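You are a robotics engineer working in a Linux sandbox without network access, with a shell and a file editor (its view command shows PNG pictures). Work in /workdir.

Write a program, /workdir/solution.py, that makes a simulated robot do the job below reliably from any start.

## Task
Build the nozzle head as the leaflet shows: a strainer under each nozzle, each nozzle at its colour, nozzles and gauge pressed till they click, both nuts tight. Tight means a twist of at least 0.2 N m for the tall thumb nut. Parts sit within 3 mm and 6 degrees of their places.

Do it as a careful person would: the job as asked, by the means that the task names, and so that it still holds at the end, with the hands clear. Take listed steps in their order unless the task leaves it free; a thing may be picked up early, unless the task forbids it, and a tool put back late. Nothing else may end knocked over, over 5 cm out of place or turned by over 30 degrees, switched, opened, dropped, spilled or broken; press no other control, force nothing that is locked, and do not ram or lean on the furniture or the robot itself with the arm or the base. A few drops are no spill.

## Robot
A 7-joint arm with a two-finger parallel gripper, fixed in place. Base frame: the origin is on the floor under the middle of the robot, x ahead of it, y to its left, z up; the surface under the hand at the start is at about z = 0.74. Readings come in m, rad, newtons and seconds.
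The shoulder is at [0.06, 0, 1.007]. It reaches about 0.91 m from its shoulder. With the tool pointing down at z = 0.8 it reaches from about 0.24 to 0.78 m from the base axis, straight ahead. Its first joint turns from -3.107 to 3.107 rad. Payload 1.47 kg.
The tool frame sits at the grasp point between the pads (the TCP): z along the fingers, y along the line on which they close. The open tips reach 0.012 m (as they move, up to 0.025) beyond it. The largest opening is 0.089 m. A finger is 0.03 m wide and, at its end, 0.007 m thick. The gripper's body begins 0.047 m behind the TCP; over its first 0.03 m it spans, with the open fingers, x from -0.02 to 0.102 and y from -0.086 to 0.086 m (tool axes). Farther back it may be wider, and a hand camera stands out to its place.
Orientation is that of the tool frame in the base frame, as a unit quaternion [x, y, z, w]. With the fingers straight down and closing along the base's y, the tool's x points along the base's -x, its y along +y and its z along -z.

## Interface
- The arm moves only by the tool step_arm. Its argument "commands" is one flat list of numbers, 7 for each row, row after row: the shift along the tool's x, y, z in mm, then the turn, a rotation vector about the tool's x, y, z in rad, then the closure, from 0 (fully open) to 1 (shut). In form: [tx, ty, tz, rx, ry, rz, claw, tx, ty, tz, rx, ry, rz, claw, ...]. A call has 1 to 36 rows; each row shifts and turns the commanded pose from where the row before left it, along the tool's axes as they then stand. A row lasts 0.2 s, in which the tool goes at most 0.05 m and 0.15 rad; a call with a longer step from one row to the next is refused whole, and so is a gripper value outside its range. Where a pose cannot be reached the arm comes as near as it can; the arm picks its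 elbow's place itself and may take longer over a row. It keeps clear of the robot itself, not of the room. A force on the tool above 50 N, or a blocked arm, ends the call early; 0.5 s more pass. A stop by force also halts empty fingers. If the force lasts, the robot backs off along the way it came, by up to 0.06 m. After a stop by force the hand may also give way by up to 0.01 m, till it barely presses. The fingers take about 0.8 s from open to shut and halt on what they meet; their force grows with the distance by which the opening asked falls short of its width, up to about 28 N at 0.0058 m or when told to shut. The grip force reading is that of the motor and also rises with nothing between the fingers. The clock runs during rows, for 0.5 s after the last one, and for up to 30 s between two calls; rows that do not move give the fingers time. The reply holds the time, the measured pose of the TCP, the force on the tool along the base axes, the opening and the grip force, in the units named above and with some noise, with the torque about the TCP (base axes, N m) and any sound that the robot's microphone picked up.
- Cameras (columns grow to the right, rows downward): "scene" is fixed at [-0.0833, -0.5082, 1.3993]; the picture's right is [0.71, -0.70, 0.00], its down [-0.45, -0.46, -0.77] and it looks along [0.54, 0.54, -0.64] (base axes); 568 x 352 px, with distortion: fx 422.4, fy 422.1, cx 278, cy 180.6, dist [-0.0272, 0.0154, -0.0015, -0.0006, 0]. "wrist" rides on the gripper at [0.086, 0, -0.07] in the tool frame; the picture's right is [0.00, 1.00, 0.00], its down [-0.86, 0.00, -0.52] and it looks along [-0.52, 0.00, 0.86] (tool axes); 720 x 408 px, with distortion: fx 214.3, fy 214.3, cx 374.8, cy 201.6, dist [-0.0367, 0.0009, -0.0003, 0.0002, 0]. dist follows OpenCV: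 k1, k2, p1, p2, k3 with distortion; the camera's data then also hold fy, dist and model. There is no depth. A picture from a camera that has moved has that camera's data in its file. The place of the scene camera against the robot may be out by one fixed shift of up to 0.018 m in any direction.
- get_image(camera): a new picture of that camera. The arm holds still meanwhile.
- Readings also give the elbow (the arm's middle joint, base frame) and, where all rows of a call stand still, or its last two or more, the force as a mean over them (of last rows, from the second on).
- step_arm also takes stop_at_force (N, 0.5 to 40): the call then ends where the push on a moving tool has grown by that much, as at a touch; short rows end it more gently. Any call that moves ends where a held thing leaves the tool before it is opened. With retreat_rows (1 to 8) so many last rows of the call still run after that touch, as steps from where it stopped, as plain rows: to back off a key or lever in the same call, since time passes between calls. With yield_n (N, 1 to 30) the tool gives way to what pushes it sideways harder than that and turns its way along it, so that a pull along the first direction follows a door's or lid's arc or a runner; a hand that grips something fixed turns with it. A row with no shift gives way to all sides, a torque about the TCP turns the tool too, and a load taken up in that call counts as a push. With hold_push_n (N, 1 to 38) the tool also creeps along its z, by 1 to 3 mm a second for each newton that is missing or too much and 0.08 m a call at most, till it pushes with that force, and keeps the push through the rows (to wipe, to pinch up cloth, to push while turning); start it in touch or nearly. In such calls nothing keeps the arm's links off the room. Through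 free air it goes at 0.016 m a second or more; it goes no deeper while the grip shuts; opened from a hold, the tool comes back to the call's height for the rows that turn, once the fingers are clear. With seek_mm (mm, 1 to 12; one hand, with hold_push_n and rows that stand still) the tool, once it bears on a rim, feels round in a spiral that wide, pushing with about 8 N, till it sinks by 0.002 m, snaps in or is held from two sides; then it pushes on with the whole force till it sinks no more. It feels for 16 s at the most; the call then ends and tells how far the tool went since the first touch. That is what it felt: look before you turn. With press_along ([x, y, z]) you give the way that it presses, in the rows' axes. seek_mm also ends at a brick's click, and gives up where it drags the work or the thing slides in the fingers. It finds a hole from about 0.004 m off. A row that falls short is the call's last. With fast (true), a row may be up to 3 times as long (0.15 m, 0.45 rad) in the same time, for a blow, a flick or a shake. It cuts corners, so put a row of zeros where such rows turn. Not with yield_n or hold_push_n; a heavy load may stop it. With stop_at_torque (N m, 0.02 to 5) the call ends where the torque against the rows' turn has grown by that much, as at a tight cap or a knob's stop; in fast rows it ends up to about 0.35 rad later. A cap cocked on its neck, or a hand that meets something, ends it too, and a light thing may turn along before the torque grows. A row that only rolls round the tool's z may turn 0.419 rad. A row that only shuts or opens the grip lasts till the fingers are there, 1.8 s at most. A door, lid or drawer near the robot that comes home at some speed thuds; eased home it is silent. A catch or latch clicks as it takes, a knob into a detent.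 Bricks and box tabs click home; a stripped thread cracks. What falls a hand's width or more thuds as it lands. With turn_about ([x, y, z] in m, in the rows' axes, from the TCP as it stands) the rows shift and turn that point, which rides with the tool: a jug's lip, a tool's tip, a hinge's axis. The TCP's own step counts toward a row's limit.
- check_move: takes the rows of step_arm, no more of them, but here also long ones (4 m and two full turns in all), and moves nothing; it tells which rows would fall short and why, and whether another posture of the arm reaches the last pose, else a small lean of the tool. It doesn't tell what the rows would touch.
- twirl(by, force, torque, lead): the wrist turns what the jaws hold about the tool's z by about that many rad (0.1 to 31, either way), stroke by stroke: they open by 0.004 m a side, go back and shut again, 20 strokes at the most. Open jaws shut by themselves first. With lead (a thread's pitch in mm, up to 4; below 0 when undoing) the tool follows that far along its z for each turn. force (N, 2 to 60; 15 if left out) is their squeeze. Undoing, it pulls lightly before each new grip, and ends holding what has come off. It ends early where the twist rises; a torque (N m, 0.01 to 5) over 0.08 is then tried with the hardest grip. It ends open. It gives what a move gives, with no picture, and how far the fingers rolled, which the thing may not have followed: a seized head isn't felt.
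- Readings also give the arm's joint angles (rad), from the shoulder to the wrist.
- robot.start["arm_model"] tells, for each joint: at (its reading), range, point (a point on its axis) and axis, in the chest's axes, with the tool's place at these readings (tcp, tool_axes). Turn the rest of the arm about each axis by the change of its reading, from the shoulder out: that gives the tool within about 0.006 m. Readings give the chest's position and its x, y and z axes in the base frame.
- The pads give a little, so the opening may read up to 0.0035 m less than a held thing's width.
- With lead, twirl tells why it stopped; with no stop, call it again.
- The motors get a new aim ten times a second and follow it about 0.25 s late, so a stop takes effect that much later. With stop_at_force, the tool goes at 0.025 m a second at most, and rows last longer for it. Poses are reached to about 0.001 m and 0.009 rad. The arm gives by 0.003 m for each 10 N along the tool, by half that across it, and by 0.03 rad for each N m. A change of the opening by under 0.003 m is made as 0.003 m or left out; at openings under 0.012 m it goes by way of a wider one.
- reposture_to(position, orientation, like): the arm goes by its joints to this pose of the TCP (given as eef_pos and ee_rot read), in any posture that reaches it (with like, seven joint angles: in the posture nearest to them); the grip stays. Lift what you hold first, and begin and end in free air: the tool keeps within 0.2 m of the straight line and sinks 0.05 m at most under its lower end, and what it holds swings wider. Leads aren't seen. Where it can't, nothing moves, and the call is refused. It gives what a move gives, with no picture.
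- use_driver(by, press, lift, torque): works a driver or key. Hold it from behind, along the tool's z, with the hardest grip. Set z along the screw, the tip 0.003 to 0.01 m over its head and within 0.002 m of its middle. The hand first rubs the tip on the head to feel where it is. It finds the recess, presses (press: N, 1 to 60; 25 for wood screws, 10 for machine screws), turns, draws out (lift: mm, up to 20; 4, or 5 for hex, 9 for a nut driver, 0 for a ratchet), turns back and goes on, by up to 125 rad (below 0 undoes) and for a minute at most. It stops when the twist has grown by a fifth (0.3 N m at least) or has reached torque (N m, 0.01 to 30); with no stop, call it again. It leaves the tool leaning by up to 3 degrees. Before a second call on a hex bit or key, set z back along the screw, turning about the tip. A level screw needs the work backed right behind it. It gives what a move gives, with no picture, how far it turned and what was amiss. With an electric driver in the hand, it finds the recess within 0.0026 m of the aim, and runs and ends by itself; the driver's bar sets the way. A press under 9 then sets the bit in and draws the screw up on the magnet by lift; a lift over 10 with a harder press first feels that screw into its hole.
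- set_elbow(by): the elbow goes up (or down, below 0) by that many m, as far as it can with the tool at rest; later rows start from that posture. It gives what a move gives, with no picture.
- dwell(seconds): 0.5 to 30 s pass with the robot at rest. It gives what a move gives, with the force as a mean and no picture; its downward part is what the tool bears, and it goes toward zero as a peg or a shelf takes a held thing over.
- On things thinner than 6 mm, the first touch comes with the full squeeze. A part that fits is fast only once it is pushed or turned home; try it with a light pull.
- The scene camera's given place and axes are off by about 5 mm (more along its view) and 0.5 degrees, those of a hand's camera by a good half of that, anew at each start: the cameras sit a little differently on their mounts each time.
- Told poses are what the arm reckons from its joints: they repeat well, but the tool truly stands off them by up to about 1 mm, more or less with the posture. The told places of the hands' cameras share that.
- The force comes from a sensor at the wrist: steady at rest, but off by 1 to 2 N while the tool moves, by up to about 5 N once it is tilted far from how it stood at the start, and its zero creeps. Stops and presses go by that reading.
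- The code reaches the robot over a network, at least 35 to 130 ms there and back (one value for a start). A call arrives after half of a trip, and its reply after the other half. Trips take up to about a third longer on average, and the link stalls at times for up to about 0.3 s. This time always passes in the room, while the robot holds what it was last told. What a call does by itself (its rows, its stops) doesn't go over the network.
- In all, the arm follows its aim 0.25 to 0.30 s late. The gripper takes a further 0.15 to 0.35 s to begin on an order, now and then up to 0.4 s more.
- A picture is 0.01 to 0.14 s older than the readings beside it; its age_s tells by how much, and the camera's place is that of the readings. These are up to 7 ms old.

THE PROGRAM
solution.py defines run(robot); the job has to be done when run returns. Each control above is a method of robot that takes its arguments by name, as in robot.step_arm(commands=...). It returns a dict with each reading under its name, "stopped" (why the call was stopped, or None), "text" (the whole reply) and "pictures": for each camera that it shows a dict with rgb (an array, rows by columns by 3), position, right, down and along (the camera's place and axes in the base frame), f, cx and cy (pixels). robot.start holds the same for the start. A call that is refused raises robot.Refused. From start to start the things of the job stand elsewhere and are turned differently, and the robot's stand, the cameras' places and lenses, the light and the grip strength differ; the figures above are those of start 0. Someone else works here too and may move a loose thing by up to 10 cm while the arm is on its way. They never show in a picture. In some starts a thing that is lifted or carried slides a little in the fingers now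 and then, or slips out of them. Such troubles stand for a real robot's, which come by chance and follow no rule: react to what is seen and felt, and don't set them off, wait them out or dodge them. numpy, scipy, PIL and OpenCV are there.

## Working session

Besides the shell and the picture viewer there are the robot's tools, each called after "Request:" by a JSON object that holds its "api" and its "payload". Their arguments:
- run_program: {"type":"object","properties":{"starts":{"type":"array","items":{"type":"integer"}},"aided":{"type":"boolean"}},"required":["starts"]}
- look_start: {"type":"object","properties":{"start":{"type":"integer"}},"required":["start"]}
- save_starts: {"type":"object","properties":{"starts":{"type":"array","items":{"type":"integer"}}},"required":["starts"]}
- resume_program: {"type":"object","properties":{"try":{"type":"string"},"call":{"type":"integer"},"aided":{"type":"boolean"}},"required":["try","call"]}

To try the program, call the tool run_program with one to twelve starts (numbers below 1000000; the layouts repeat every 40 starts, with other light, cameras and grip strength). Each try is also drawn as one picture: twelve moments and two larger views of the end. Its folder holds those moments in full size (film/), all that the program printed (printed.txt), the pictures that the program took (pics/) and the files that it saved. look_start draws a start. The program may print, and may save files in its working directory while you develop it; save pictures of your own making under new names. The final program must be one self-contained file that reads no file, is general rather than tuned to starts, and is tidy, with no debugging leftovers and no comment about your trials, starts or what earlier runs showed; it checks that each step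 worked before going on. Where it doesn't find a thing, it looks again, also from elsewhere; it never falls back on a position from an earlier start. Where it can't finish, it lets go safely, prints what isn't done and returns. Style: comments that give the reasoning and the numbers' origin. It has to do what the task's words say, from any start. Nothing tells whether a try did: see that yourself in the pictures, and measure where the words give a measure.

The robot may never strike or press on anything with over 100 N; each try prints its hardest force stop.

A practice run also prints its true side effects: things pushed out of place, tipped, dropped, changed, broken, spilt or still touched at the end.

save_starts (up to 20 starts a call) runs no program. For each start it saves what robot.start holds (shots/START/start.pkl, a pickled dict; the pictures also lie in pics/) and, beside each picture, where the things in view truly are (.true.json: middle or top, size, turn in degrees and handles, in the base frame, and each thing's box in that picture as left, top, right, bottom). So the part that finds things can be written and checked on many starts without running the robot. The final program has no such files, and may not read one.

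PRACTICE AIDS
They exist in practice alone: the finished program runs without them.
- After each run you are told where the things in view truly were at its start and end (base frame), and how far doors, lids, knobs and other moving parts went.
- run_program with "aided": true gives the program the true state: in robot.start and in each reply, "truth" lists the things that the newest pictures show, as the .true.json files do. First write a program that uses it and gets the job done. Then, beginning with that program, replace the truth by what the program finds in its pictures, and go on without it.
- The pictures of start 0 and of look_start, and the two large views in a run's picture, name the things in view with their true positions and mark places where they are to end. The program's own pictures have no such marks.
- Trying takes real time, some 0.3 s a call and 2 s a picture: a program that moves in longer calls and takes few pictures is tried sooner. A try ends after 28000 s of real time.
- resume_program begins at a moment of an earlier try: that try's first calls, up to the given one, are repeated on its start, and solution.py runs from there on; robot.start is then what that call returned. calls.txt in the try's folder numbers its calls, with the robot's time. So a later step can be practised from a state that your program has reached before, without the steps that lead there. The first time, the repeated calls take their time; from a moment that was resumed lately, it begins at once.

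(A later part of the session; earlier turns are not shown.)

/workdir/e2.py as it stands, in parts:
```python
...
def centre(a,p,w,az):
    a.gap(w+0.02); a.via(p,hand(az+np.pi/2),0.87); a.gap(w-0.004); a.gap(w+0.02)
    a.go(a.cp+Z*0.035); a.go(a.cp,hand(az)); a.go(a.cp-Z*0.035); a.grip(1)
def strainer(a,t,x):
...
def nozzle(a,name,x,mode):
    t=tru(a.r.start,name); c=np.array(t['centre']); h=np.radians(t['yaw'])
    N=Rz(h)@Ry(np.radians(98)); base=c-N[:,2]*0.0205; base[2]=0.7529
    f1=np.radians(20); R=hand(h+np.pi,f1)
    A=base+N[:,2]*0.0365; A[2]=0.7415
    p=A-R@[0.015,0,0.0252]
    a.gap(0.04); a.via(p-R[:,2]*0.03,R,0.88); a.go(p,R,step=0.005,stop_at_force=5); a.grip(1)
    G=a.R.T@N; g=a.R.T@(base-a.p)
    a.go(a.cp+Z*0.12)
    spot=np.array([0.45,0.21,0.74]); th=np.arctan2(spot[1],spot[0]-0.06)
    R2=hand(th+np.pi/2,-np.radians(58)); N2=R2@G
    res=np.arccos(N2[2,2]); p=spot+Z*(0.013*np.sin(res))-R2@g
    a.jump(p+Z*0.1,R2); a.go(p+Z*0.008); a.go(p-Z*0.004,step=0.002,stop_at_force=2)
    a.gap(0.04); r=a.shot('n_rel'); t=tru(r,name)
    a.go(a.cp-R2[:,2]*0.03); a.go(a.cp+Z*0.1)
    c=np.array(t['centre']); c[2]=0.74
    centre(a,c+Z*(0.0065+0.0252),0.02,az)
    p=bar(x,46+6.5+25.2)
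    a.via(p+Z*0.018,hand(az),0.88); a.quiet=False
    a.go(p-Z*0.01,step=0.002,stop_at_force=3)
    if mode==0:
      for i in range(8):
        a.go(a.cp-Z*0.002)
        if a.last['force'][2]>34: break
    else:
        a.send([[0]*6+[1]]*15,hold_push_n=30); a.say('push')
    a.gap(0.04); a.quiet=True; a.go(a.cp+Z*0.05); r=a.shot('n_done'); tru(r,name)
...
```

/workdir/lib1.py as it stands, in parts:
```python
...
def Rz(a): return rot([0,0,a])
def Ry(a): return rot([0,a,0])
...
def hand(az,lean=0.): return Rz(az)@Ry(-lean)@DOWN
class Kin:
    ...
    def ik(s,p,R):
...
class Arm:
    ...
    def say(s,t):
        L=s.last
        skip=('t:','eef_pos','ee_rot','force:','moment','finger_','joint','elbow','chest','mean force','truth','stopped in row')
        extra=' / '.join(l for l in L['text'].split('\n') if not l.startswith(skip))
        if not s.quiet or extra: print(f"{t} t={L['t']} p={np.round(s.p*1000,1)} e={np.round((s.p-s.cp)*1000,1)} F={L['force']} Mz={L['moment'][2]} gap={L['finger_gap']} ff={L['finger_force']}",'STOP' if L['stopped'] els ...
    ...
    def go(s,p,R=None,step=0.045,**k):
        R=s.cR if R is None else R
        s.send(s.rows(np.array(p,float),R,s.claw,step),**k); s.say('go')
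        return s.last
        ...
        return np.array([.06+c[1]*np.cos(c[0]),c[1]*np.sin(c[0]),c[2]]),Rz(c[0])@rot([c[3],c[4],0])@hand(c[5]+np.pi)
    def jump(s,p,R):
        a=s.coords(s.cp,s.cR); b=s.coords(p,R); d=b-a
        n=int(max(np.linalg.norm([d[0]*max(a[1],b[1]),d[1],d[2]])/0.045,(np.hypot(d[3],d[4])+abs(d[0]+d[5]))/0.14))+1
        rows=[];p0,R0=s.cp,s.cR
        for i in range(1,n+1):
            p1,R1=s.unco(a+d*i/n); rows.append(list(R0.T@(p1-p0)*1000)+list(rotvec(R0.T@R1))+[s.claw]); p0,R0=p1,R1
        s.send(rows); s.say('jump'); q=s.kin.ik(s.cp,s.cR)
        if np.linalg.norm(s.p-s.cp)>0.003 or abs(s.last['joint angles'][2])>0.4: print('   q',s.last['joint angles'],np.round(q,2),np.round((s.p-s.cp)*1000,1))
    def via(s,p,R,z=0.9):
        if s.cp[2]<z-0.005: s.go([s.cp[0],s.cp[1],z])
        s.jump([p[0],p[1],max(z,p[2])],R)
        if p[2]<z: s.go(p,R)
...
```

```bash
cd /workdir; D=$(ls -d runs/*|tail -1); echo $D; grep -v '^go.*ff=2.\..  $' $D/printed.txt | cut -c1-260 | head -60; tail -1 $D/calls.txt
```

```text
runs/012_start0
   q [0.44, -0.525, -0.433, 2.786, -0.278, 0.866, 0.489] [ 0.03 -0.48  0.    2.8  -0.    0.83  0.27] [-0.9  0.2  0.1]
strainer at 0.8154
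   q [0.705, -0.452, -0.721, 2.677, -0.393, 0.852, 0.548] [-0.   -0.34  0.    2.69 -0.    0.8   0.24] [-0.6 -0.1 -0.3]
strainer at 0.8159
   q [1.22, 0.019, -0.803, 2.325, 0.016, 0.805, -0.916] [ 0.42  0.01  0.    2.33 -0.    0.8  -0.91] [-0.9  0.1 -0.3]
   q [1.126, -0.503, -1.138, 2.541, -0.579, 0.916, 0.668] [-0.03 -0.22  0.    2.57 -0.    0.78  0.22] [-0.6 -0.6 -0.2]
strainer at 0.8154
   q [2.513, -0.803, -1.939, 1.752, -0.808, 1.182, -0.51] [ 0.31  0.4   0.    1.8  -0.    0.94 -1.01] [-0.6 -0.6 -0.6]
   q [1.909, 0.25, -1.97, 2.443, 0.316, 0.827, -0.049] [-0.05 -0.1   0.    2.46 -0.    0.79  0.2 ] [-0.8 -1.1 -0.4]
strainer at 0.8152
   truth blue nozzle [0.382, 0.12, 0.751] 0.0 98 bar frame [-51.6 116.4  11. ]
   q [1.693, 0.192, -1.452, 2.241, 0.276, 1.243, 0.073] [0.28 0.03 0.   2.25 0.1  1.21 0.23] [-0.7 -0.7 -0.4]
   q [2.147, 1.347, -1.461, 2.103, 0.389, 1.105, 1.527] [ 0.94  0.36  0.    2.05 -0.89  1.42  2.49] [ 0.2 -0.2  0. ]
   truth blue nozzle [0.318, 0.064, 0.752] -24.0 92 bar frame [-99.9  46.4  12. ]
   q [2.697, 0.764, -2.417, 2.841, 0.574, 1.002, -1.534] [ 0.24 -0.6   0.    2.87 -0.    0.87 -1.08] [ 0.  -0.3  0.2]
go t=133.2 p=[318.5  61.5 795.9] e=[0. 0. 0.] F=[-1.9, 0.4, -0.4] Mz=0.0 gap=0.0472 ff=0.1 STOP stops so far: 1, the hardest at 66 N
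grip 1.00 t=134.8 p=[318.6  59.7 801.5] e=[ 0.1 -1.8  5.6] F=[0.1, -0.2, 0.4] Mz=0.0 gap=0.0 ff=22.7  stops so far: 1, the hardest at 66 N
go t=135.8 p=[318.2  61.8 885.7] e=[-0.3  0.3  5.7] F=[0.3, 0.4, 0.0] Mz=-0.01 gap=0.0 ff=22.3  stops so far: 1, the hardest at 66 N
jump t=137.2 p=[420.3 -10.1 887. ] e=[-0.6 -0.2  7. ] F=[-0.1, 0.1, 0.2] Mz=0.0 gap=0.0 ff=23.3  stops so far: 1, the hardest at 66 N
   q [2.039, 0.504, -2.089, 2.525, 0.515, 0.951, -0.171] [-0.03 -0.24  0.    2.56 -0.    0.82  0.22] [-0.6 -0.2  7. ]
go t=138.0 p=[420.9 -11.1 842.9] e=[-0.  -1.2  7.2] F=[-0.2, -0.6, -0.1] Mz=0.0 gap=0.0 ff=23.1  stops so far: 1, the hardest at 66 N
go t=141.0 p=[420.7 -11.4 824.2] e=[0. 0. 0.] F=[-0.2, 0.2, 1.0] Mz=0.01 gap=0.0 ff=22.4 STOP stops so far: 1, the hardest at 66 N
go t=141.8 p=[420.9 -11.5 824.1] e=[ 0.2 -0.1  1.9] F=[-2.4, 0.7, 6.3] Mz=0.02 gap=0.0 ff=22.5  stops so far: 1, the hardest at 66 N
go t=142.6 p=[421.  -11.5 824. ] e=[ 0.3 -0.1  3.8] F=[-5.7, 1.1, 12.8] Mz=0.01 gap=0.0 ff=21.8  stops so far: 1, the hardest at 66 N
go t=143.4 p=[421.2 -11.6 823.9] e=[ 0.5 -0.2  5.7] F=[-9.1, 1.5, 19.4] Mz=0.01 gap=0.0 ff=22.5  stops so far: 1, the hardest at 66 N
go t=144.2 p=[421.1 -11.8 824.2] e=[ 0.4 -0.4  8. ] F=[-10.9, 1.6, 22.5] Mz=0.02 gap=0.0 ff=21.9  stops so far: 1, the hardest at 66 N
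go t=145.0 p=[421.2 -11.8 824.1] e=[ 0.5 -0.4  9.9] F=[-14.2, 1.5, 28.5] Mz=0.04 gap=0.0 ff=21.5  stops so far: 1, the hardest at 66 N
go t=145.8 p=[421.1 -11.8 824. ] e=[ 0.4 -0.4 11.8] F=[-14.5, 1.7, 33.3] Mz=0.04 gap=0.0 ff=22.3  stops so far: 1, the hardest at 66 N
go t=146.6 p=[421.3 -11.8 824. ] e=[ 0.6 -0.4 13.8] F=[-19.1, 2.3, 42.6] Mz=0.04 gap=0.0 ff=22.3  stops so far: 1, the hardest at 66 N
grip 0.55 t=149.0 p=[422.2 -12.7 824.2] e=[ 1.5 -1.3 14. ] F=[-0.3, 0.3, 0.4] Mz=0.01 gap=0.04 ff=0.1  stops so far: 1, the hardest at 66 N
go t=150.0 p=[420.8 -10.1 860.1] e=[ 0.1  1.3 -0.1] F=[-0.2, 0.3, -0.1] Mz=0.0 gap=0.04 ff=0.0  stops so far: 1, the hardest at 66 N
   truth blue nozzle [0.32, 0.067, 0.752] -12.0 92 bar frame [-98.7  49.8  12. ]
   truth yellow nozzle [0.365, 0.264, 0.751] -140.0 98 bar frame [-103.3  251.8   11. ]
grip 0.55 t=150.8 p=[420.3 -10.7 860.6] e=[-0.4  0.7  0.4] F=[0.0, 0.2, -0.1] Mz=0.0 gap=0.04 ff=0.0  stops so far: 1, the hardest at 66 N
go t=151.6 p=[420.2 -10.5 880. ] e=[-0.5  0.9  0. ] F=[0.0, 0.1, -0.1] Mz=0.0 gap=0.04 ff=0.0  stops so far: 1, the hardest at 66 N
jump t=158.1 p=[371.4 224.1 874.8] e=[ 22.2 -26.6  -5.2] F=[0.2, -0.3, 0.3] Mz=0.02 gap=0.04 ff=0.0  out of reach, approached as far as the arm can: row 29 (row 29: joint 1, 7 at its end (1 is at the shoulder); short by 0.008 m and 0.14 rad) / stops so far: 1,
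   q [3.06, 0.41, -2.353, 2.726, 0.524, 0.476, -3.054] [ 0.72 -0.35  0.    2.8  -0.02  0.34 -3.11] [ 22.2 -26.6  -5.2]
go t=159.2 p=[363.6 230.8 794.6] e=[ 14.4 -19.9  -3.9] F=[0.2, 0.0, 0.2] Mz=0.01 gap=0.04 ff=0.1  stops so far: 1, the hardest at 66 N
go t=160.7 p=[366.9 232.4 782.4] e=[0. 0. 0.] F=[0.2, 0.2, 0.4] Mz=0.0 gap=0.04 ff=0.1 STOP stops so far: 1, the hardest at 66 N
grip 1.00 t=162.1 p=[366.8 232.4 782.5] e=[-0.1  0.   0.1] F=[0.1, 0.2, 0.3] Mz=0.0 gap=0.0 ff=23.1  stops so far: 1, the hardest at 66 N
go t=164.0 p=[377.6 222.1 902. ] e=[ 10.7 -10.3  -0.4] F=[0.3, -0.4, 0.1] Mz=0.02 gap=0.0 ff=22.7  stops so far: 1, the hardest at 66 N
jump t=168.6 p=[460.8 196.2 871.4] e=[-10.7 -54.7  -6.8] F=[0.3, 0.4, 0.2] Mz=-0.02 gap=0.0 ff=23.0  out of reach, approached as far as the arm can: row 16 (row 16: joint 7 at its end (1 is at the shoulder); short by 0.005 m and 0.087 rad) / stops so far: 1, t
   q [-0.236, 1.487, 1.742, 1.719, -1.524, 2.491, -3.061] [ 0.94  0.47  0.    1.88 -0.88  1.46  2.44] [-10.7 -54.7  -6.8]
go t=169.7 p=[466.6 207.4 821.3] e=[ -4.9 -43.5  35.1] F=[0.1, 0.1, -0.1] Mz=-0.01 gap=0.0 ff=23.1  out of reach, approached as far as the arm can: row 2 (row 2: joint 7 at its end (1 is at the shoulder); short by 0.011 m and 0.017 rad) / stops so far: 1, the 
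go t=171.5 p=[468.9 210.3 810.6] e=[ -2.6 -40.6  36.4] F=[0.3, 0.2, -0.1] Mz=-0.02 gap=0.0 ff=22.9  stops so far: 1, the hardest at 66 N
grip 0.55 t=172.9 p=[468.9 210.2 810.6] e=[ -2.6 -40.7  36.4] F=[0.1, 0.2, -0.1] Mz=0.0 gap=0.04 ff=0.1  stops so far: 1, the hardest at 66 N
   truth yellow nozzle [0.367, 0.264, 0.751] -83.0 99 bar frame [-101.4  252.3   11. ]
go t=174.2 p=[469.2 228.8 831.2] e=[  9.8 -44.5  41.1] F=[0.3, 0.1, -0.2] Mz=-0.03 gap=0.04 ff=0.0  stops so far: 1, the hardest at 66 N
go t=175.4 p=[453.7 207.8 928.4] e=[ -5.7 -65.5  38.3] F=[0.3, 0.4, 0.0] Mz=-0.03 gap=0.04 ff=0.0  stops so far: 1, the hardest at 66 N
grip 0.55 t=176.2 p=[453.8 207.8 927.9] e=[ -5.6 -65.5  37.8] F=[0.5, 0.3, -0.4] Mz=-0.05 gap=0.04 ff=0.1  stops so far: 1, the hardest at 66 N
jump t=177.0 p=[452.8 208.6 927.7] e=[ 85.8 -55.4  57.7] F=[0.3, -0.2, -0.1] Mz=-0.03 gap=0.04 ff=0.2  out of reach, approached as far as the arm can: row 1 (row 1: joint 7 at its end (1 is at the shoulder); short by 0.003 m and 0.07 rad) / stops so far: 1, th
   q [-0.14, 1.538, 1.932, 1.642, -1.56, 2.684, -3.06] [ 0.71 -0.07  0.    2.43 -0.    0.79 -0.61] [ 85.8 -55.4  57.7]
go t=178.2 p=[449.9 146.3 862.1] e=[  82.9 -117.7   90.4] F=[0.5, 0.2, 0.3] Mz=-0.04 gap=0.04 ff=0.2  out of reach, approached as far as the arm can: row 3 (row 3: joint 7 at its end (1 is at the shoulder); short by 0.009 m and 0.0 rad) / stops so far: 1, the 
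grip 0.82 t=179.7 p=[450.  146.3 862.2] e=[  83.  -117.7   90.5] F=[0.2, 0.5, -0.2] Mz=-0.01 gap=0.016 ff=0.0  stops so far: 1, the hardest at 66 N
grip 0.55 t=181.1 p=[450.  146.3 862.2] e=[  83.  -117.7   90.5] F=[0.2, 0.5, -0.1] Mz=-0.01 gap=0.04 ff=0.0  stops so far: 1, the hardest at 66 N
go t=181.9 p=[451.1 170.1 888.3] e=[ 84.1 -93.9  81.6] F=[0.3, 0.2, -0.2] Mz=-0.03 gap=0.04 ff=0.0  stops so far: 1, the hardest at 66 N
go t=184.9 p=[450.9 170.9 887.7] e=[ 83.9 -93.1  81. ] F=[0.4, 0.0, -0.1] Mz=-0.04 gap=0.04 ff=0.1  stops so far: 1, the hardest at 66 N
go t=185.7 p=[450.2 146.5 862. ] e=[  83.2 -117.5   90.3] F=[0.2, 0.3, -0.4] Mz=0.0 gap=0.04 ff=0.1  stops so far: 1, the hardest at 66 N
grip 1.00 t=187.3 p=[450.4 146.5 862.5] e=[  83.4 -117.5   90.8] F=[0.1, 0.7, 0.0] Mz=0.0 gap=0.0 ff=22.5  stops so far: 1, the hardest at 66 N
go t=188.5 p=[452.3 221.2 940.8] e=[ 85.3 -42.8  60.8] F=[0.1, 0.2, -0.4] Mz=-0.01 gap=0.0 ff=22.9  stops so far: 1, the hardest at 66 N
177 267.0 s step_arm
```

```bash
cd /workdir
python3 - <<'E'
s=open('lib1.py').read()
a=s.index("    def jump("); b=s.index("    def via(")
s=s[:a]+'''    def jump(s,p,R):
        p=np.array(p,float); q=s.kin.ik(p,R); assert abs(q[6])<3.0,q
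        s.last=s.r.reposture_to(position=list(p),orientation=list(Rot.from_matrix(R).as_quat()),like=list(q))
        s.cp=p;s.cR=R; s.say('jump')
        assert np.abs(q-s.last['joint angles']).max()<0.4,(q,s.last['joint angles'])
'''+s[b:]
s=s.replace("'truth','stopped in row')","'truth','stopped in row','stops so','hardest')")
open('lib1.py','w').write(s)
s=open('e2.py').read()
s=s.replace("a.go(a.cp+Z*0.035); a.go(a.cp,hand(az));","a.go(a.cp+Z*0.035); a.jump(a.cp,hand(az));")
s=s.replace("    N=Rz(h)@Ry(np.radians(98)); base","    if name=='yellow': h-=0.2\n    N=Rz(h)@Ry(np.radians(98)); base")
s=s.replace("if a.last['force'][2]>34: break","if a.last['force'][2]>20: break")
open('e2.py','w').write(s)
E
cat lib1.py e2.py > solution.py
```

```text
(no output)
```

Request:
{"api": "run_program", "payload": {"starts": [0], "aided": true}}

```text
start 0: the program crashed; ended at 153 s after 107 calls; force stops 0; side effects: nh yellow is still touched; picture: runs/013_start0/film.png
truly, at the start (base frame, m): manifold bar middle [0.42, -0.01, 0.776], turned -14.0 degrees; thimble strainer middle [0.425, 0.373, 0.753], turned -113.0 degrees; thimble strainer middle [0.615, 0.36, 0.753], turned 51.0 degrees; thimble strainer middle [0.456, 0.175, 0.753], turned 3.0 degrees; thimble strainer middle [0.594, 0.171, 0.761], turned -66.0 degrees; keeper plate middle [0.563, -0.22, 0.756], turned -114.0 degrees; green nozzle middle [0.325, 0.359, 0.751], turned 93.0 degrees; red nozzle middle [0.336, 0.447, 0.751], turned 160.0 degrees; blue nozzle middle [0.382, 0.12, 0.751], turned 0.0 degrees; yellow nozzle middle [0.365, 0.264, 0.751], turned -140.0 degrees; tall thumb nut middle [0.365, -0.16, 0.753], turned -152.0 degrees; tall thumb nut middle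 [0.443, -0.157, 0.753], turned -121.0 degrees; test gauge middle [0.309, -0.301, 0.76], turned -141.0 degrees; strainer block middle [0.568, 0.229, 0.748], turned -66.0 degrees; leaflet middle [0.782, 0.063, 0.873], turned -90.0 degrees
truly, at the end (base frame, m): manifold bar middle [0.42, -0.01, 0.776], turned -14.0 degrees; thimble strainer middle [0.352, 0.008, 0.787], turned -116.0 degrees; thimble strainer middle [0.386, -0.001, 0.787], turned 50.0 degrees; thimble strainer middle [0.456, -0.019, 0.787], turned -66.0 degrees; keeper plate middle [0.563, -0.22, 0.756], turned -114.0 degrees; green nozzle middle [0.325, 0.359, 0.751], turned 93.0 degrees; red nozzle middle [0.336, 0.447, 0.751], turned 160.0 degrees; blue nozzle middle [0.421, -0.01, 0.803], turned 123.0 degrees; yellow nozzle middle [0.365, 0.264, 0.871], turned -140.0 degrees; tall thumb nut middle [0.365, -0.16, 0.753], turned -152.0 degrees; tall thumb nut middle [0.443, -0.157, 0.753], turned -121.0 degrees; test gauge middle [0.309, -0.301, 0.76], turned -141.0 degrees; strainer block middle [0.567, 0.228, 0.748], turned -66.0 degrees
strainer at 0.8273
strainer at 0.8164
strainer at 0.8145
strainer at 0.815
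   truth blue nozzle [0.382, 0.12, 0.751] 0.0 98 bar frame [-51.6 116.4  11. ]
   truth blue nozzle [0.449, 0.213, 0.761] 123.0 0 bar frame [ -9.4 223.   21. ]
go t=132.6 p=[421.3 -10.1 819.4] e=[0. 0. 0.] F=[0.4, -0.2, 0.9] Mz=0.0 gap=0.02 ff=28.4 STOP 
go t=133.4 p=[421.4 -10.1 818.8] e=[0.1 0.  1.4] F=[-0.8, 0.0, 3.7] Mz=0.0 gap=0.02 ff=28.0  
go t=134.2 p=[421.4 -10.1 818.3] e=[0.1 0.  2.9] F=[-2.1, 0.0, 6.4] Mz=0.0 gap=0.02 ff=28.0  
go t=135.0 p=[421.4 -10.1 817. ] e=[0.1 0.  3.6] F=[-3.6, -0.1, 8.9] Mz=0.01 gap=0.02 ff=28.1  
go t=135.8 p=[421.3 -10.2 816.4] e=[ 0.  -0.1  5. ] F=[-4.9, 0.0, 11.5] Mz=0.0 gap=0.02 ff=27.8  
go t=136.6 p=[421.4  -9.9 813. ] e=[0.1 0.2 3.6] F=[-2.9, -1.2, 9.9] Mz=0.0 gap=0.02 ff=27.9  heard: snap
go t=137.4 p=[421.5  -9.9 813. ] e=[0.2 0.2 5.6] F=[-6.5, 0.3, 15.4] Mz=-0.02 gap=0.02 ff=28.0  
go t=138.2 p=[421.5  -9.9 813. ] e=[0.2 0.2 7.6] F=[-8.7, 0.3, 20.2] Mz=-0.02 gap=0.02 ff=28.7  
grip 0.55 t=140.1 p=[421.4  -9.9 813. ] e=[0.1 0.2 7.6] F=[0.0, 0.1, 0.3] Mz=0.0 gap=0.04 ff=0.1  
   truth blue nozzle [0.421, -0.01, 0.803] 123.0 0 bar frame [18.1 -0.1 63. ]
   truth yellow nozzle [0.365, 0.264, 0.751] -140.0 98 bar frame [-103.3  251.8   11. ]
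Traceback (most recent call last):
  File "solution.py", line 146, in run
    for n,x,m in (('blue',18,0),('yellow',54,1),('green',-54,0),('red',-18,1)): nozzle(a,n,x,m)
                                                                                ~~~~~~^^^^^^^^^
  File "solution.py", line 128, in nozzle
    a.jump(p+Z*0.1,R2); a.go(p+Z*0.008); a.go(p-Z*0.004,step=0.002,stop_at_force=2)
    ~~~~~~^^^^^^^^^^^^
  File "solution.py", line 79, in jump
    s.last=s.r.reposture_to(position=list(p),orientation=list(Rot.from_matrix(R).as_quat()),like=list(q))
           ~~~~~~~~~~~~~~~~^^^^^^^^^^^^^^^^^^^^^^^^^^^^^^^^^^^^^^^^^^^^^^^^^^^^^^^^^^^^^^^^^^^^^^^^^^^^^^
Refused: it found no way there; nothing moved
```

```bash
cd /workdir; D=$(ls -d runs/*|tail -1); echo $D; grep -v '^go.*ff=2.\..  $' $D/printed.txt | grep -v 'strainer at' | cut -c1-300 | head -44; tail -1 $D/calls.txt
```

```text
runs/013_start0
   truth blue nozzle [0.382, 0.12, 0.751] 0.0 98 bar frame [-51.6 116.4  11. ]
   truth blue nozzle [0.449, 0.213, 0.761] 123.0 0 bar frame [ -9.4 223.   21. ]
go t=132.6 p=[421.3 -10.1 819.4] e=[0. 0. 0.] F=[0.4, -0.2, 0.9] Mz=0.0 gap=0.02 ff=28.4 STOP 
go t=136.6 p=[421.4  -9.9 813. ] e=[0.1 0.2 3.6] F=[-2.9, -1.2, 9.9] Mz=0.0 gap=0.02 ff=27.9  heard: snap
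grip 0.55 t=140.1 p=[421.4  -9.9 813. ] e=[0.1 0.2 7.6] F=[0.0, 0.1, 0.3] Mz=0.0 gap=0.04 ff=0.1  
   truth blue nozzle [0.421, -0.01, 0.803] 123.0 0 bar frame [18.1 -0.1 63. ]
   truth yellow nozzle [0.365, 0.264, 0.751] -140.0 98 bar frame [-103.3  251.8   11. ]
Traceback (most recent call last):
  File "solution.py", line 146, in run
    for n,x,m in (('blue',18,0),('yellow',54,1),('green',-54,0),('red',-18,1)): nozzle(a,n,x,m)
                                                                                ~~~~~~^^^^^^^^^
  File "solution.py", line 128, in nozzle
    a.jump(p+Z*0.1,R2); a.go(p+Z*0.008); a.go(p-Z*0.004,step=0.002,stop_at_force=2)
    ~~~~~~^^^^^^^^^^^^
  File "solution.py", line 79, in jump
    s.last=s.r.reposture_to(position=list(p),orientation=list(Rot.from_matrix(R).as_quat()),like=list(q))
           ~~~~~~~~~~~~~~~~^^^^^^^^^^^^^^^^^^^^^^^^^^^^^^^^^^^^^^^^^^^^^^^^^^^^^^^^^^^^^^^^^^^^^^^^^^^^^^
Refused: it found no way there; nothing moved
106 152.6 s step_arm
```

```bash
cd /workdir && ls && cat lib1.py && cat e2.py
```

```text
__pycache__
cal0.npy
e1.py
e2.py
fit0.py
lib0.py
lib1.py
mont.py
pics
runs
shots
solution.py
start0
t1.py
t2.py
truth0.pkl
v
vis0.py
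import numpy as np, cv2, pickle, time
from scipy.spatial.transform import Rotation as Rot
def rot(v): return cv2.Rodrigues(np.asarray(v,float))[0]
def rotvec(R): return Rot.from_matrix(R).as_rotvec()
def Rz(a): return rot([0,0,a])
def Ry(a): return rot([0,a,0])
def Rx(a): return rot([a,0,0])
def wrap(a): return (a+np.pi)%(2*np.pi)-np.pi
DOWN=np.diag([-1.,1,-1])
CAM=np.array([0.086,0,-0.07])
def hand(az,lean=0.): return Rz(az)@Ry(-lean)@DOWN
class Kin:
    def __init__(s,start):
        m=start['arm_model']; C=np.array(start['chest axes']).T; o=np.array(start['chest position'])
        s.at=np.array(m['at']); s.range=np.array(m['range'])
        s.pt=np.array(m['point'])@C.T+o; s.ax=np.array(m['axis'])@C.T; s.ax/=np.linalg.norm(s.ax,axis=1)[:,None]
        s.tcp=C@m['tcp']+o; s.R=C@np.array(m['tool_axes']).T
    def fk(s,q):
        R=np.eye(3);t=np.zeros(3);P=[];A=[]
        for i in range(7):
            P.append(R@s.pt[i]+t);A.append(R@s.ax[i])
            r=rot(s.ax[i]*(q[i]-s.at[i])); t=t+R@(s.pt[i]-r@s.pt[i]); R=R@r
        return R@s.tcp+t,R@s.R,np.array(P),np.array(A)
    def ik(s,p,R):
        th=np.arctan2(p[1],p[0]-s.pt[0][0]); az=np.arctan2(-R[0,1],R[1,1])
        q=np.array([th,0.3,0,1.9,0,1.0,wrap(th-az-np.pi)])
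        for it in range(80):
            pp,RR,P,A=s.fk(q)
            e=np.r_[p-pp,0.3*cv2.Rodrigues(R@RR.T)[0].ravel()]
            if np.linalg.norm(e)<1e-4: return q
            J=np.r_[np.cross(A,pp-P).T,0.3*A.T]; J[:,2]=0
            d=J.T@np.linalg.solve(J@J.T+1e-4*np.eye(6),e)
            q=q+d*min(1,0.3/np.abs(d).max())
class Arm:
    def __init__(s,robot):
        s.r=robot; s.last=robot.start; s.claw=0.; s.cp=s.p; s.cR=s.R
        s.kin=Kin(robot.start if 'arm_model' in robot.start else pickle.load(open('/workdir/shots/0/start.pkl','rb')))
        s.claw=1-s.last['finger_gap']/0.0888 if s.last['finger_force']<1 else 1.
        s.claw=max(0,s.claw)
    @property
    def p(s): return np.array(s.last['eef_pos'])
    @property
    def R(s): return Rot.from_quat(s.last['ee_rot']).as_matrix()
    def rows(s,p,R,claw,step=0.045,rt=0.14):
        p0=s.cp; R0=s.cR
        rv=rotvec(R0.T@R)
        n=int(max(1,np.ceil(np.linalg.norm(p-p0)/step),np.ceil(np.linalg.norm(rv)/rt)))
        out=[];Rc=R0
        for i in range(n):
            out.append(list(Rc.T@(p-p0)/n*1000)+list(rv/n)+[claw]); Rc=Rc@rot(rv/n)
        return out
    def send(s,rows,**k):
        for i in range(0,len(rows),36):
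            s.last=s.r.step_arm(commands=[float(x) for r in rows[i:i+36] for x in r],**k)
            for r in rows[i:i+36]:
                s.cp=s.cp+s.cR@np.array(r[:3])/1000; s.cR=s.cR@rot(r[3:6])
            if s.last['stopped'] or 'hold_push_n' in k:
                s.cp=s.p; break
        return s.last
    def say(s,t):
        L=s.last
        skip=('t:','eef_pos','ee_rot','force:','moment','finger_','joint','elbow','chest','mean force','truth','stopped in row','stops so','hardest')
        extra=' / '.join(l for l in L['text'].split('\n') if not l.startswith(skip))
        if not s.quiet or extra: print(f"{t} t={L['t']} p={np.round(s.p*1000,1)} e={np.round((s.p-s.cp)*1000,1)} F={L['force']} Mz={L['moment'][2]} gap={L['finger_gap']} ff={L['finger_force']}",'STOP' if L['stopped'] else '',extra)
    quiet=True
    def go(s,p,R=None,step=0.045,**k):
        R=s.cR if R is None else R
        s.send(s.rows(np.array(p,float),R,s.claw,step),**k); s.say('go')
        return s.last
    def coords(s,p,R):
        th=np.arctan2(p[1],p[0]-0.06); L=Rz(-th)@R; z=L[:,2]
        ax=np.cross([0,0,-1.],z); n=np.linalg.norm(ax); t=ax/max(n,1e-9)*np.arctan2(n,-z[2])
        F=rot(-t)@L@DOWN
        return np.array([th,np.hypot(p[0]-.06,p[1]),p[2],t[0],t[1],wrap(np.arctan2(F[1,0],F[0,0])-np.pi)])
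    def unco(s,c):
        return np.array([.06+c[1]*np.cos(c[0]),c[1]*np.sin(c[0]),c[2]]),Rz(c[0])@rot([c[3],c[4],0])@hand(c[5]+np.pi)
    def jump(s,p,R):
        p=np.array(p,float); q=s.kin.ik(p,R); assert abs(q[6])<3.0,q
        s.last=s.r.reposture_to(position=list(p),orientation=list(Rot.from_matrix(R).as_quat()),like=list(q))
        s.cp=p;s.cR=R; s.say('jump')
        assert np.abs(q-s.last['joint angles']).max()<0.4,(q,s.last['joint angles'])
    def via(s,p,R,z=0.9):
        if s.cp[2]<z-0.005: s.go([s.cp[0],s.cp[1],z])
        s.jump([p[0],p[1],max(z,p[2])],R)
        if p[2]<z: s.go(p,R)
    def grip(s,c):
        s.claw=c; s.send([[0]*6+[c]]); s.say(f'grip {c:.2f}'); return s.last
    def gap(s,g): return s.grip(float(np.clip(1-g/0.0888,0,1)))
    def shot(s,name,cam='wrist'):
        r=s.r.get_image(camera=cam); pic=r['pictures'][cam]
        cv2.imwrite(f'x_{name}.png',pic['rgb'][...,::-1])
        pickle.dump(dict(pic=pic,p=s.p,R=s.R,q=s.last['joint angles'],gap=s.last['finger_gap'],text=r['text'],truth=r.get('truth')),open(f'x_{name}.pkl','wb'))
        return r
import sys; sys.path.insert(0,'/workdir')
import fit0
from vis0 import View
X=np.load('/workdir/cal0.npy'); View.cal=X[:6]
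BO=np.array([X[6],X[7],0.74]); BY=X[8]; BR=Rz(BY)
def bar(x,z,y=0): return BO+BR@np.array([x,y,z])/1000
def tru(r,name,near=None):
    c=[t for t in r['truth'] if name in t['name']]
    if near is not None: c.sort(key=lambda t:np.linalg.norm(np.array(t['centre'])[:2]-near[:2]))
    t=c[0]; print('   truth',t['name'],t['centre'],t['yaw'],t['tilt'],'bar frame',np.round((t['centre']-BO)@BR*1000,1)); return t

Z=np.array([0,0,1.]); az=BY+np.pi
def centre(a,p,w,az):
    a.gap(w+0.02); a.via(p,hand(az+np.pi/2),0.87); a.gap(w-0.004); a.gap(w+0.02)
    a.go(a.cp+Z*0.035); a.jump(a.cp,hand(az)); a.go(a.cp-Z*0.035); a.grip(1)
def strainer(a,t,x):
    s=np.array(t['centre'])+Z*0.013
    centre(a,s+Z*(0.0252-0.010),0.012,az)
    p=bar(x,46+16+25.2)
    a.via(p+Z*0.005,hand(az),0.87); a.go(p-Z*0.015,step=0.003,stop_at_force=4); a.say('') ; print('strainer at',a.p[2])
    a.gap(0.02); a.go(a.cp+Z*0.04)
def nozzle(a,name,x,mode):
    t=tru(a.r.start,name); c=np.array(t['centre']); h=np.radians(t['yaw'])
    if name=='yellow': h-=0.2
    N=Rz(h)@Ry(np.radians(98)); base=c-N[:,2]*0.0205; base[2]=0.7529
    f1=np.radians(20); R=hand(h+np.pi,f1)
    A=base+N[:,2]*0.0365; A[2]=0.7415
    p=A-R@[0.015,0,0.0252]
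    a.gap(0.04); a.via(p-R[:,2]*0.03,R,0.88); a.go(p,R,step=0.005,stop_at_force=5); a.grip(1)
    G=a.R.T@N; g=a.R.T@(base-a.p)
    a.go(a.cp+Z*0.12)
    spot=np.array([0.45,0.21,0.74]); th=np.arctan2(spot[1],spot[0]-0.06)
    R2=hand(th+np.pi/2,-np.radians(58)); N2=R2@G
    res=np.arccos(N2[2,2]); p=spot+Z*(0.013*np.sin(res))-R2@g
    a.jump(p+Z*0.1,R2); a.go(p+Z*0.008); a.go(p-Z*0.004,step=0.002,stop_at_force=2)
    a.gap(0.04); r=a.shot('n_rel'); t=tru(r,name)
    a.go(a.cp-R2[:,2]*0.03); a.go(a.cp+Z*0.1)
    c=np.array(t['centre']); c[2]=0.74
    centre(a,c+Z*(0.0065+0.0252),0.02,az)
    p=bar(x,46+6.5+25.2)
    a.via(p+Z*0.018,hand(az),0.88); a.quiet=False
    a.go(p-Z*0.01,step=0.002,stop_at_force=3)
    if mode==0:
      for i in range(8):
        a.go(a.cp-Z*0.002)
        if a.last['force'][2]>20: break
    else:
        a.send([[0]*6+[1]]*15,hold_push_n=30); a.say('push')
    a.gap(0.04); a.quiet=True; a.go(a.cp+Z*0.05); r=a.shot('n_done'); tru(r,name)
def run(robot):
    a=Arm(robot)
    for t,x in zip([t for t in robot.start['truth'] if 'thimble' in t['name']],(-54,-18,18,54)): strainer(a,t,x)
    for n,x,m in (('blue',18,0),('yellow',54,1),('green',-54,0),('red',-18,1)): nozzle(a,n,x,m)

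    plate(a)
    for xy,x in (((0.365,-0.16),-94),((0.443,-0.157),94)): nut(a,xy,x)
    gauge(a)
def plate(a):
    a.gap(0.06); c=np.array([0.563,-0.22,0.7535]); h=np.radians(-114)
    a.via(c+Z*0.0245,hand(h),0.87); a.grip(1); a.quiet=False; a.go(a.cp+Z*0.1); tru(a.shot('p_held'),'keeper plate')
    a.via(bar(0,88+1.5+24.5),hand(az),0.9); tru(a.shot('p_over'),'keeper plate')
    a.go(bar(0,45+1.5+24.5),step=0.002,stop_at_force=4); tru(a.shot('p_on'),'keeper plate')
    a.gap(0.05); a.quiet=True; a.go(a.cp+Z*0.06); tru(a.shot('p_done'),'keeper plate')
def nut(a,xy,x):
    centre(a,np.array([*xy,0.74+0.014+0.025]),0.026,az)
    a.via(bar(x,73+14+25+4),hand(az),0.9); a.quiet=False
    a.go(bar(x,56+14+25),step=0.002,stop_at_force=3); tru(a.shot('t_on'),'nut',a.p)
    for i in range(4):
        a.last=a.r.twirl(by=25,force=15,torque=0.3,lead=1.25); a.cp,a.cR=a.p,a.R; a.claw=1-a.last['finger_gap']/0.0888; a.say('twirl'); print(a.last['joint angles']); tru(a.shot('t_tw'),'nut',a.p)
        if a.last['stopped'] or 'twist' in a.last['text']: break
    a.quiet=True; a.gap(0.04); a.go(a.cp+Z*0.05)
def gauge(a):
    centre(a,np.array([0.309,-0.301,0.74+0.022+0.024]),0.040,az)
    p=bar(146,59+22+24)
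    a.via(p+Z*0.005,hand(az),0.9); a.quiet=False
    a.go(p-Z*0.02,step=0.002,stop_at_force=3); tru(a.shot('g_on'),'test gauge')
    for i in range(10):
        a.go(a.cp-Z*0.002)
        if a.last['force'][2]>30: break
    a.gap(0.06); a.quiet=True; a.go(a.cp+Z*0.07); tru(a.shot('g_done'),'test gauge')
```

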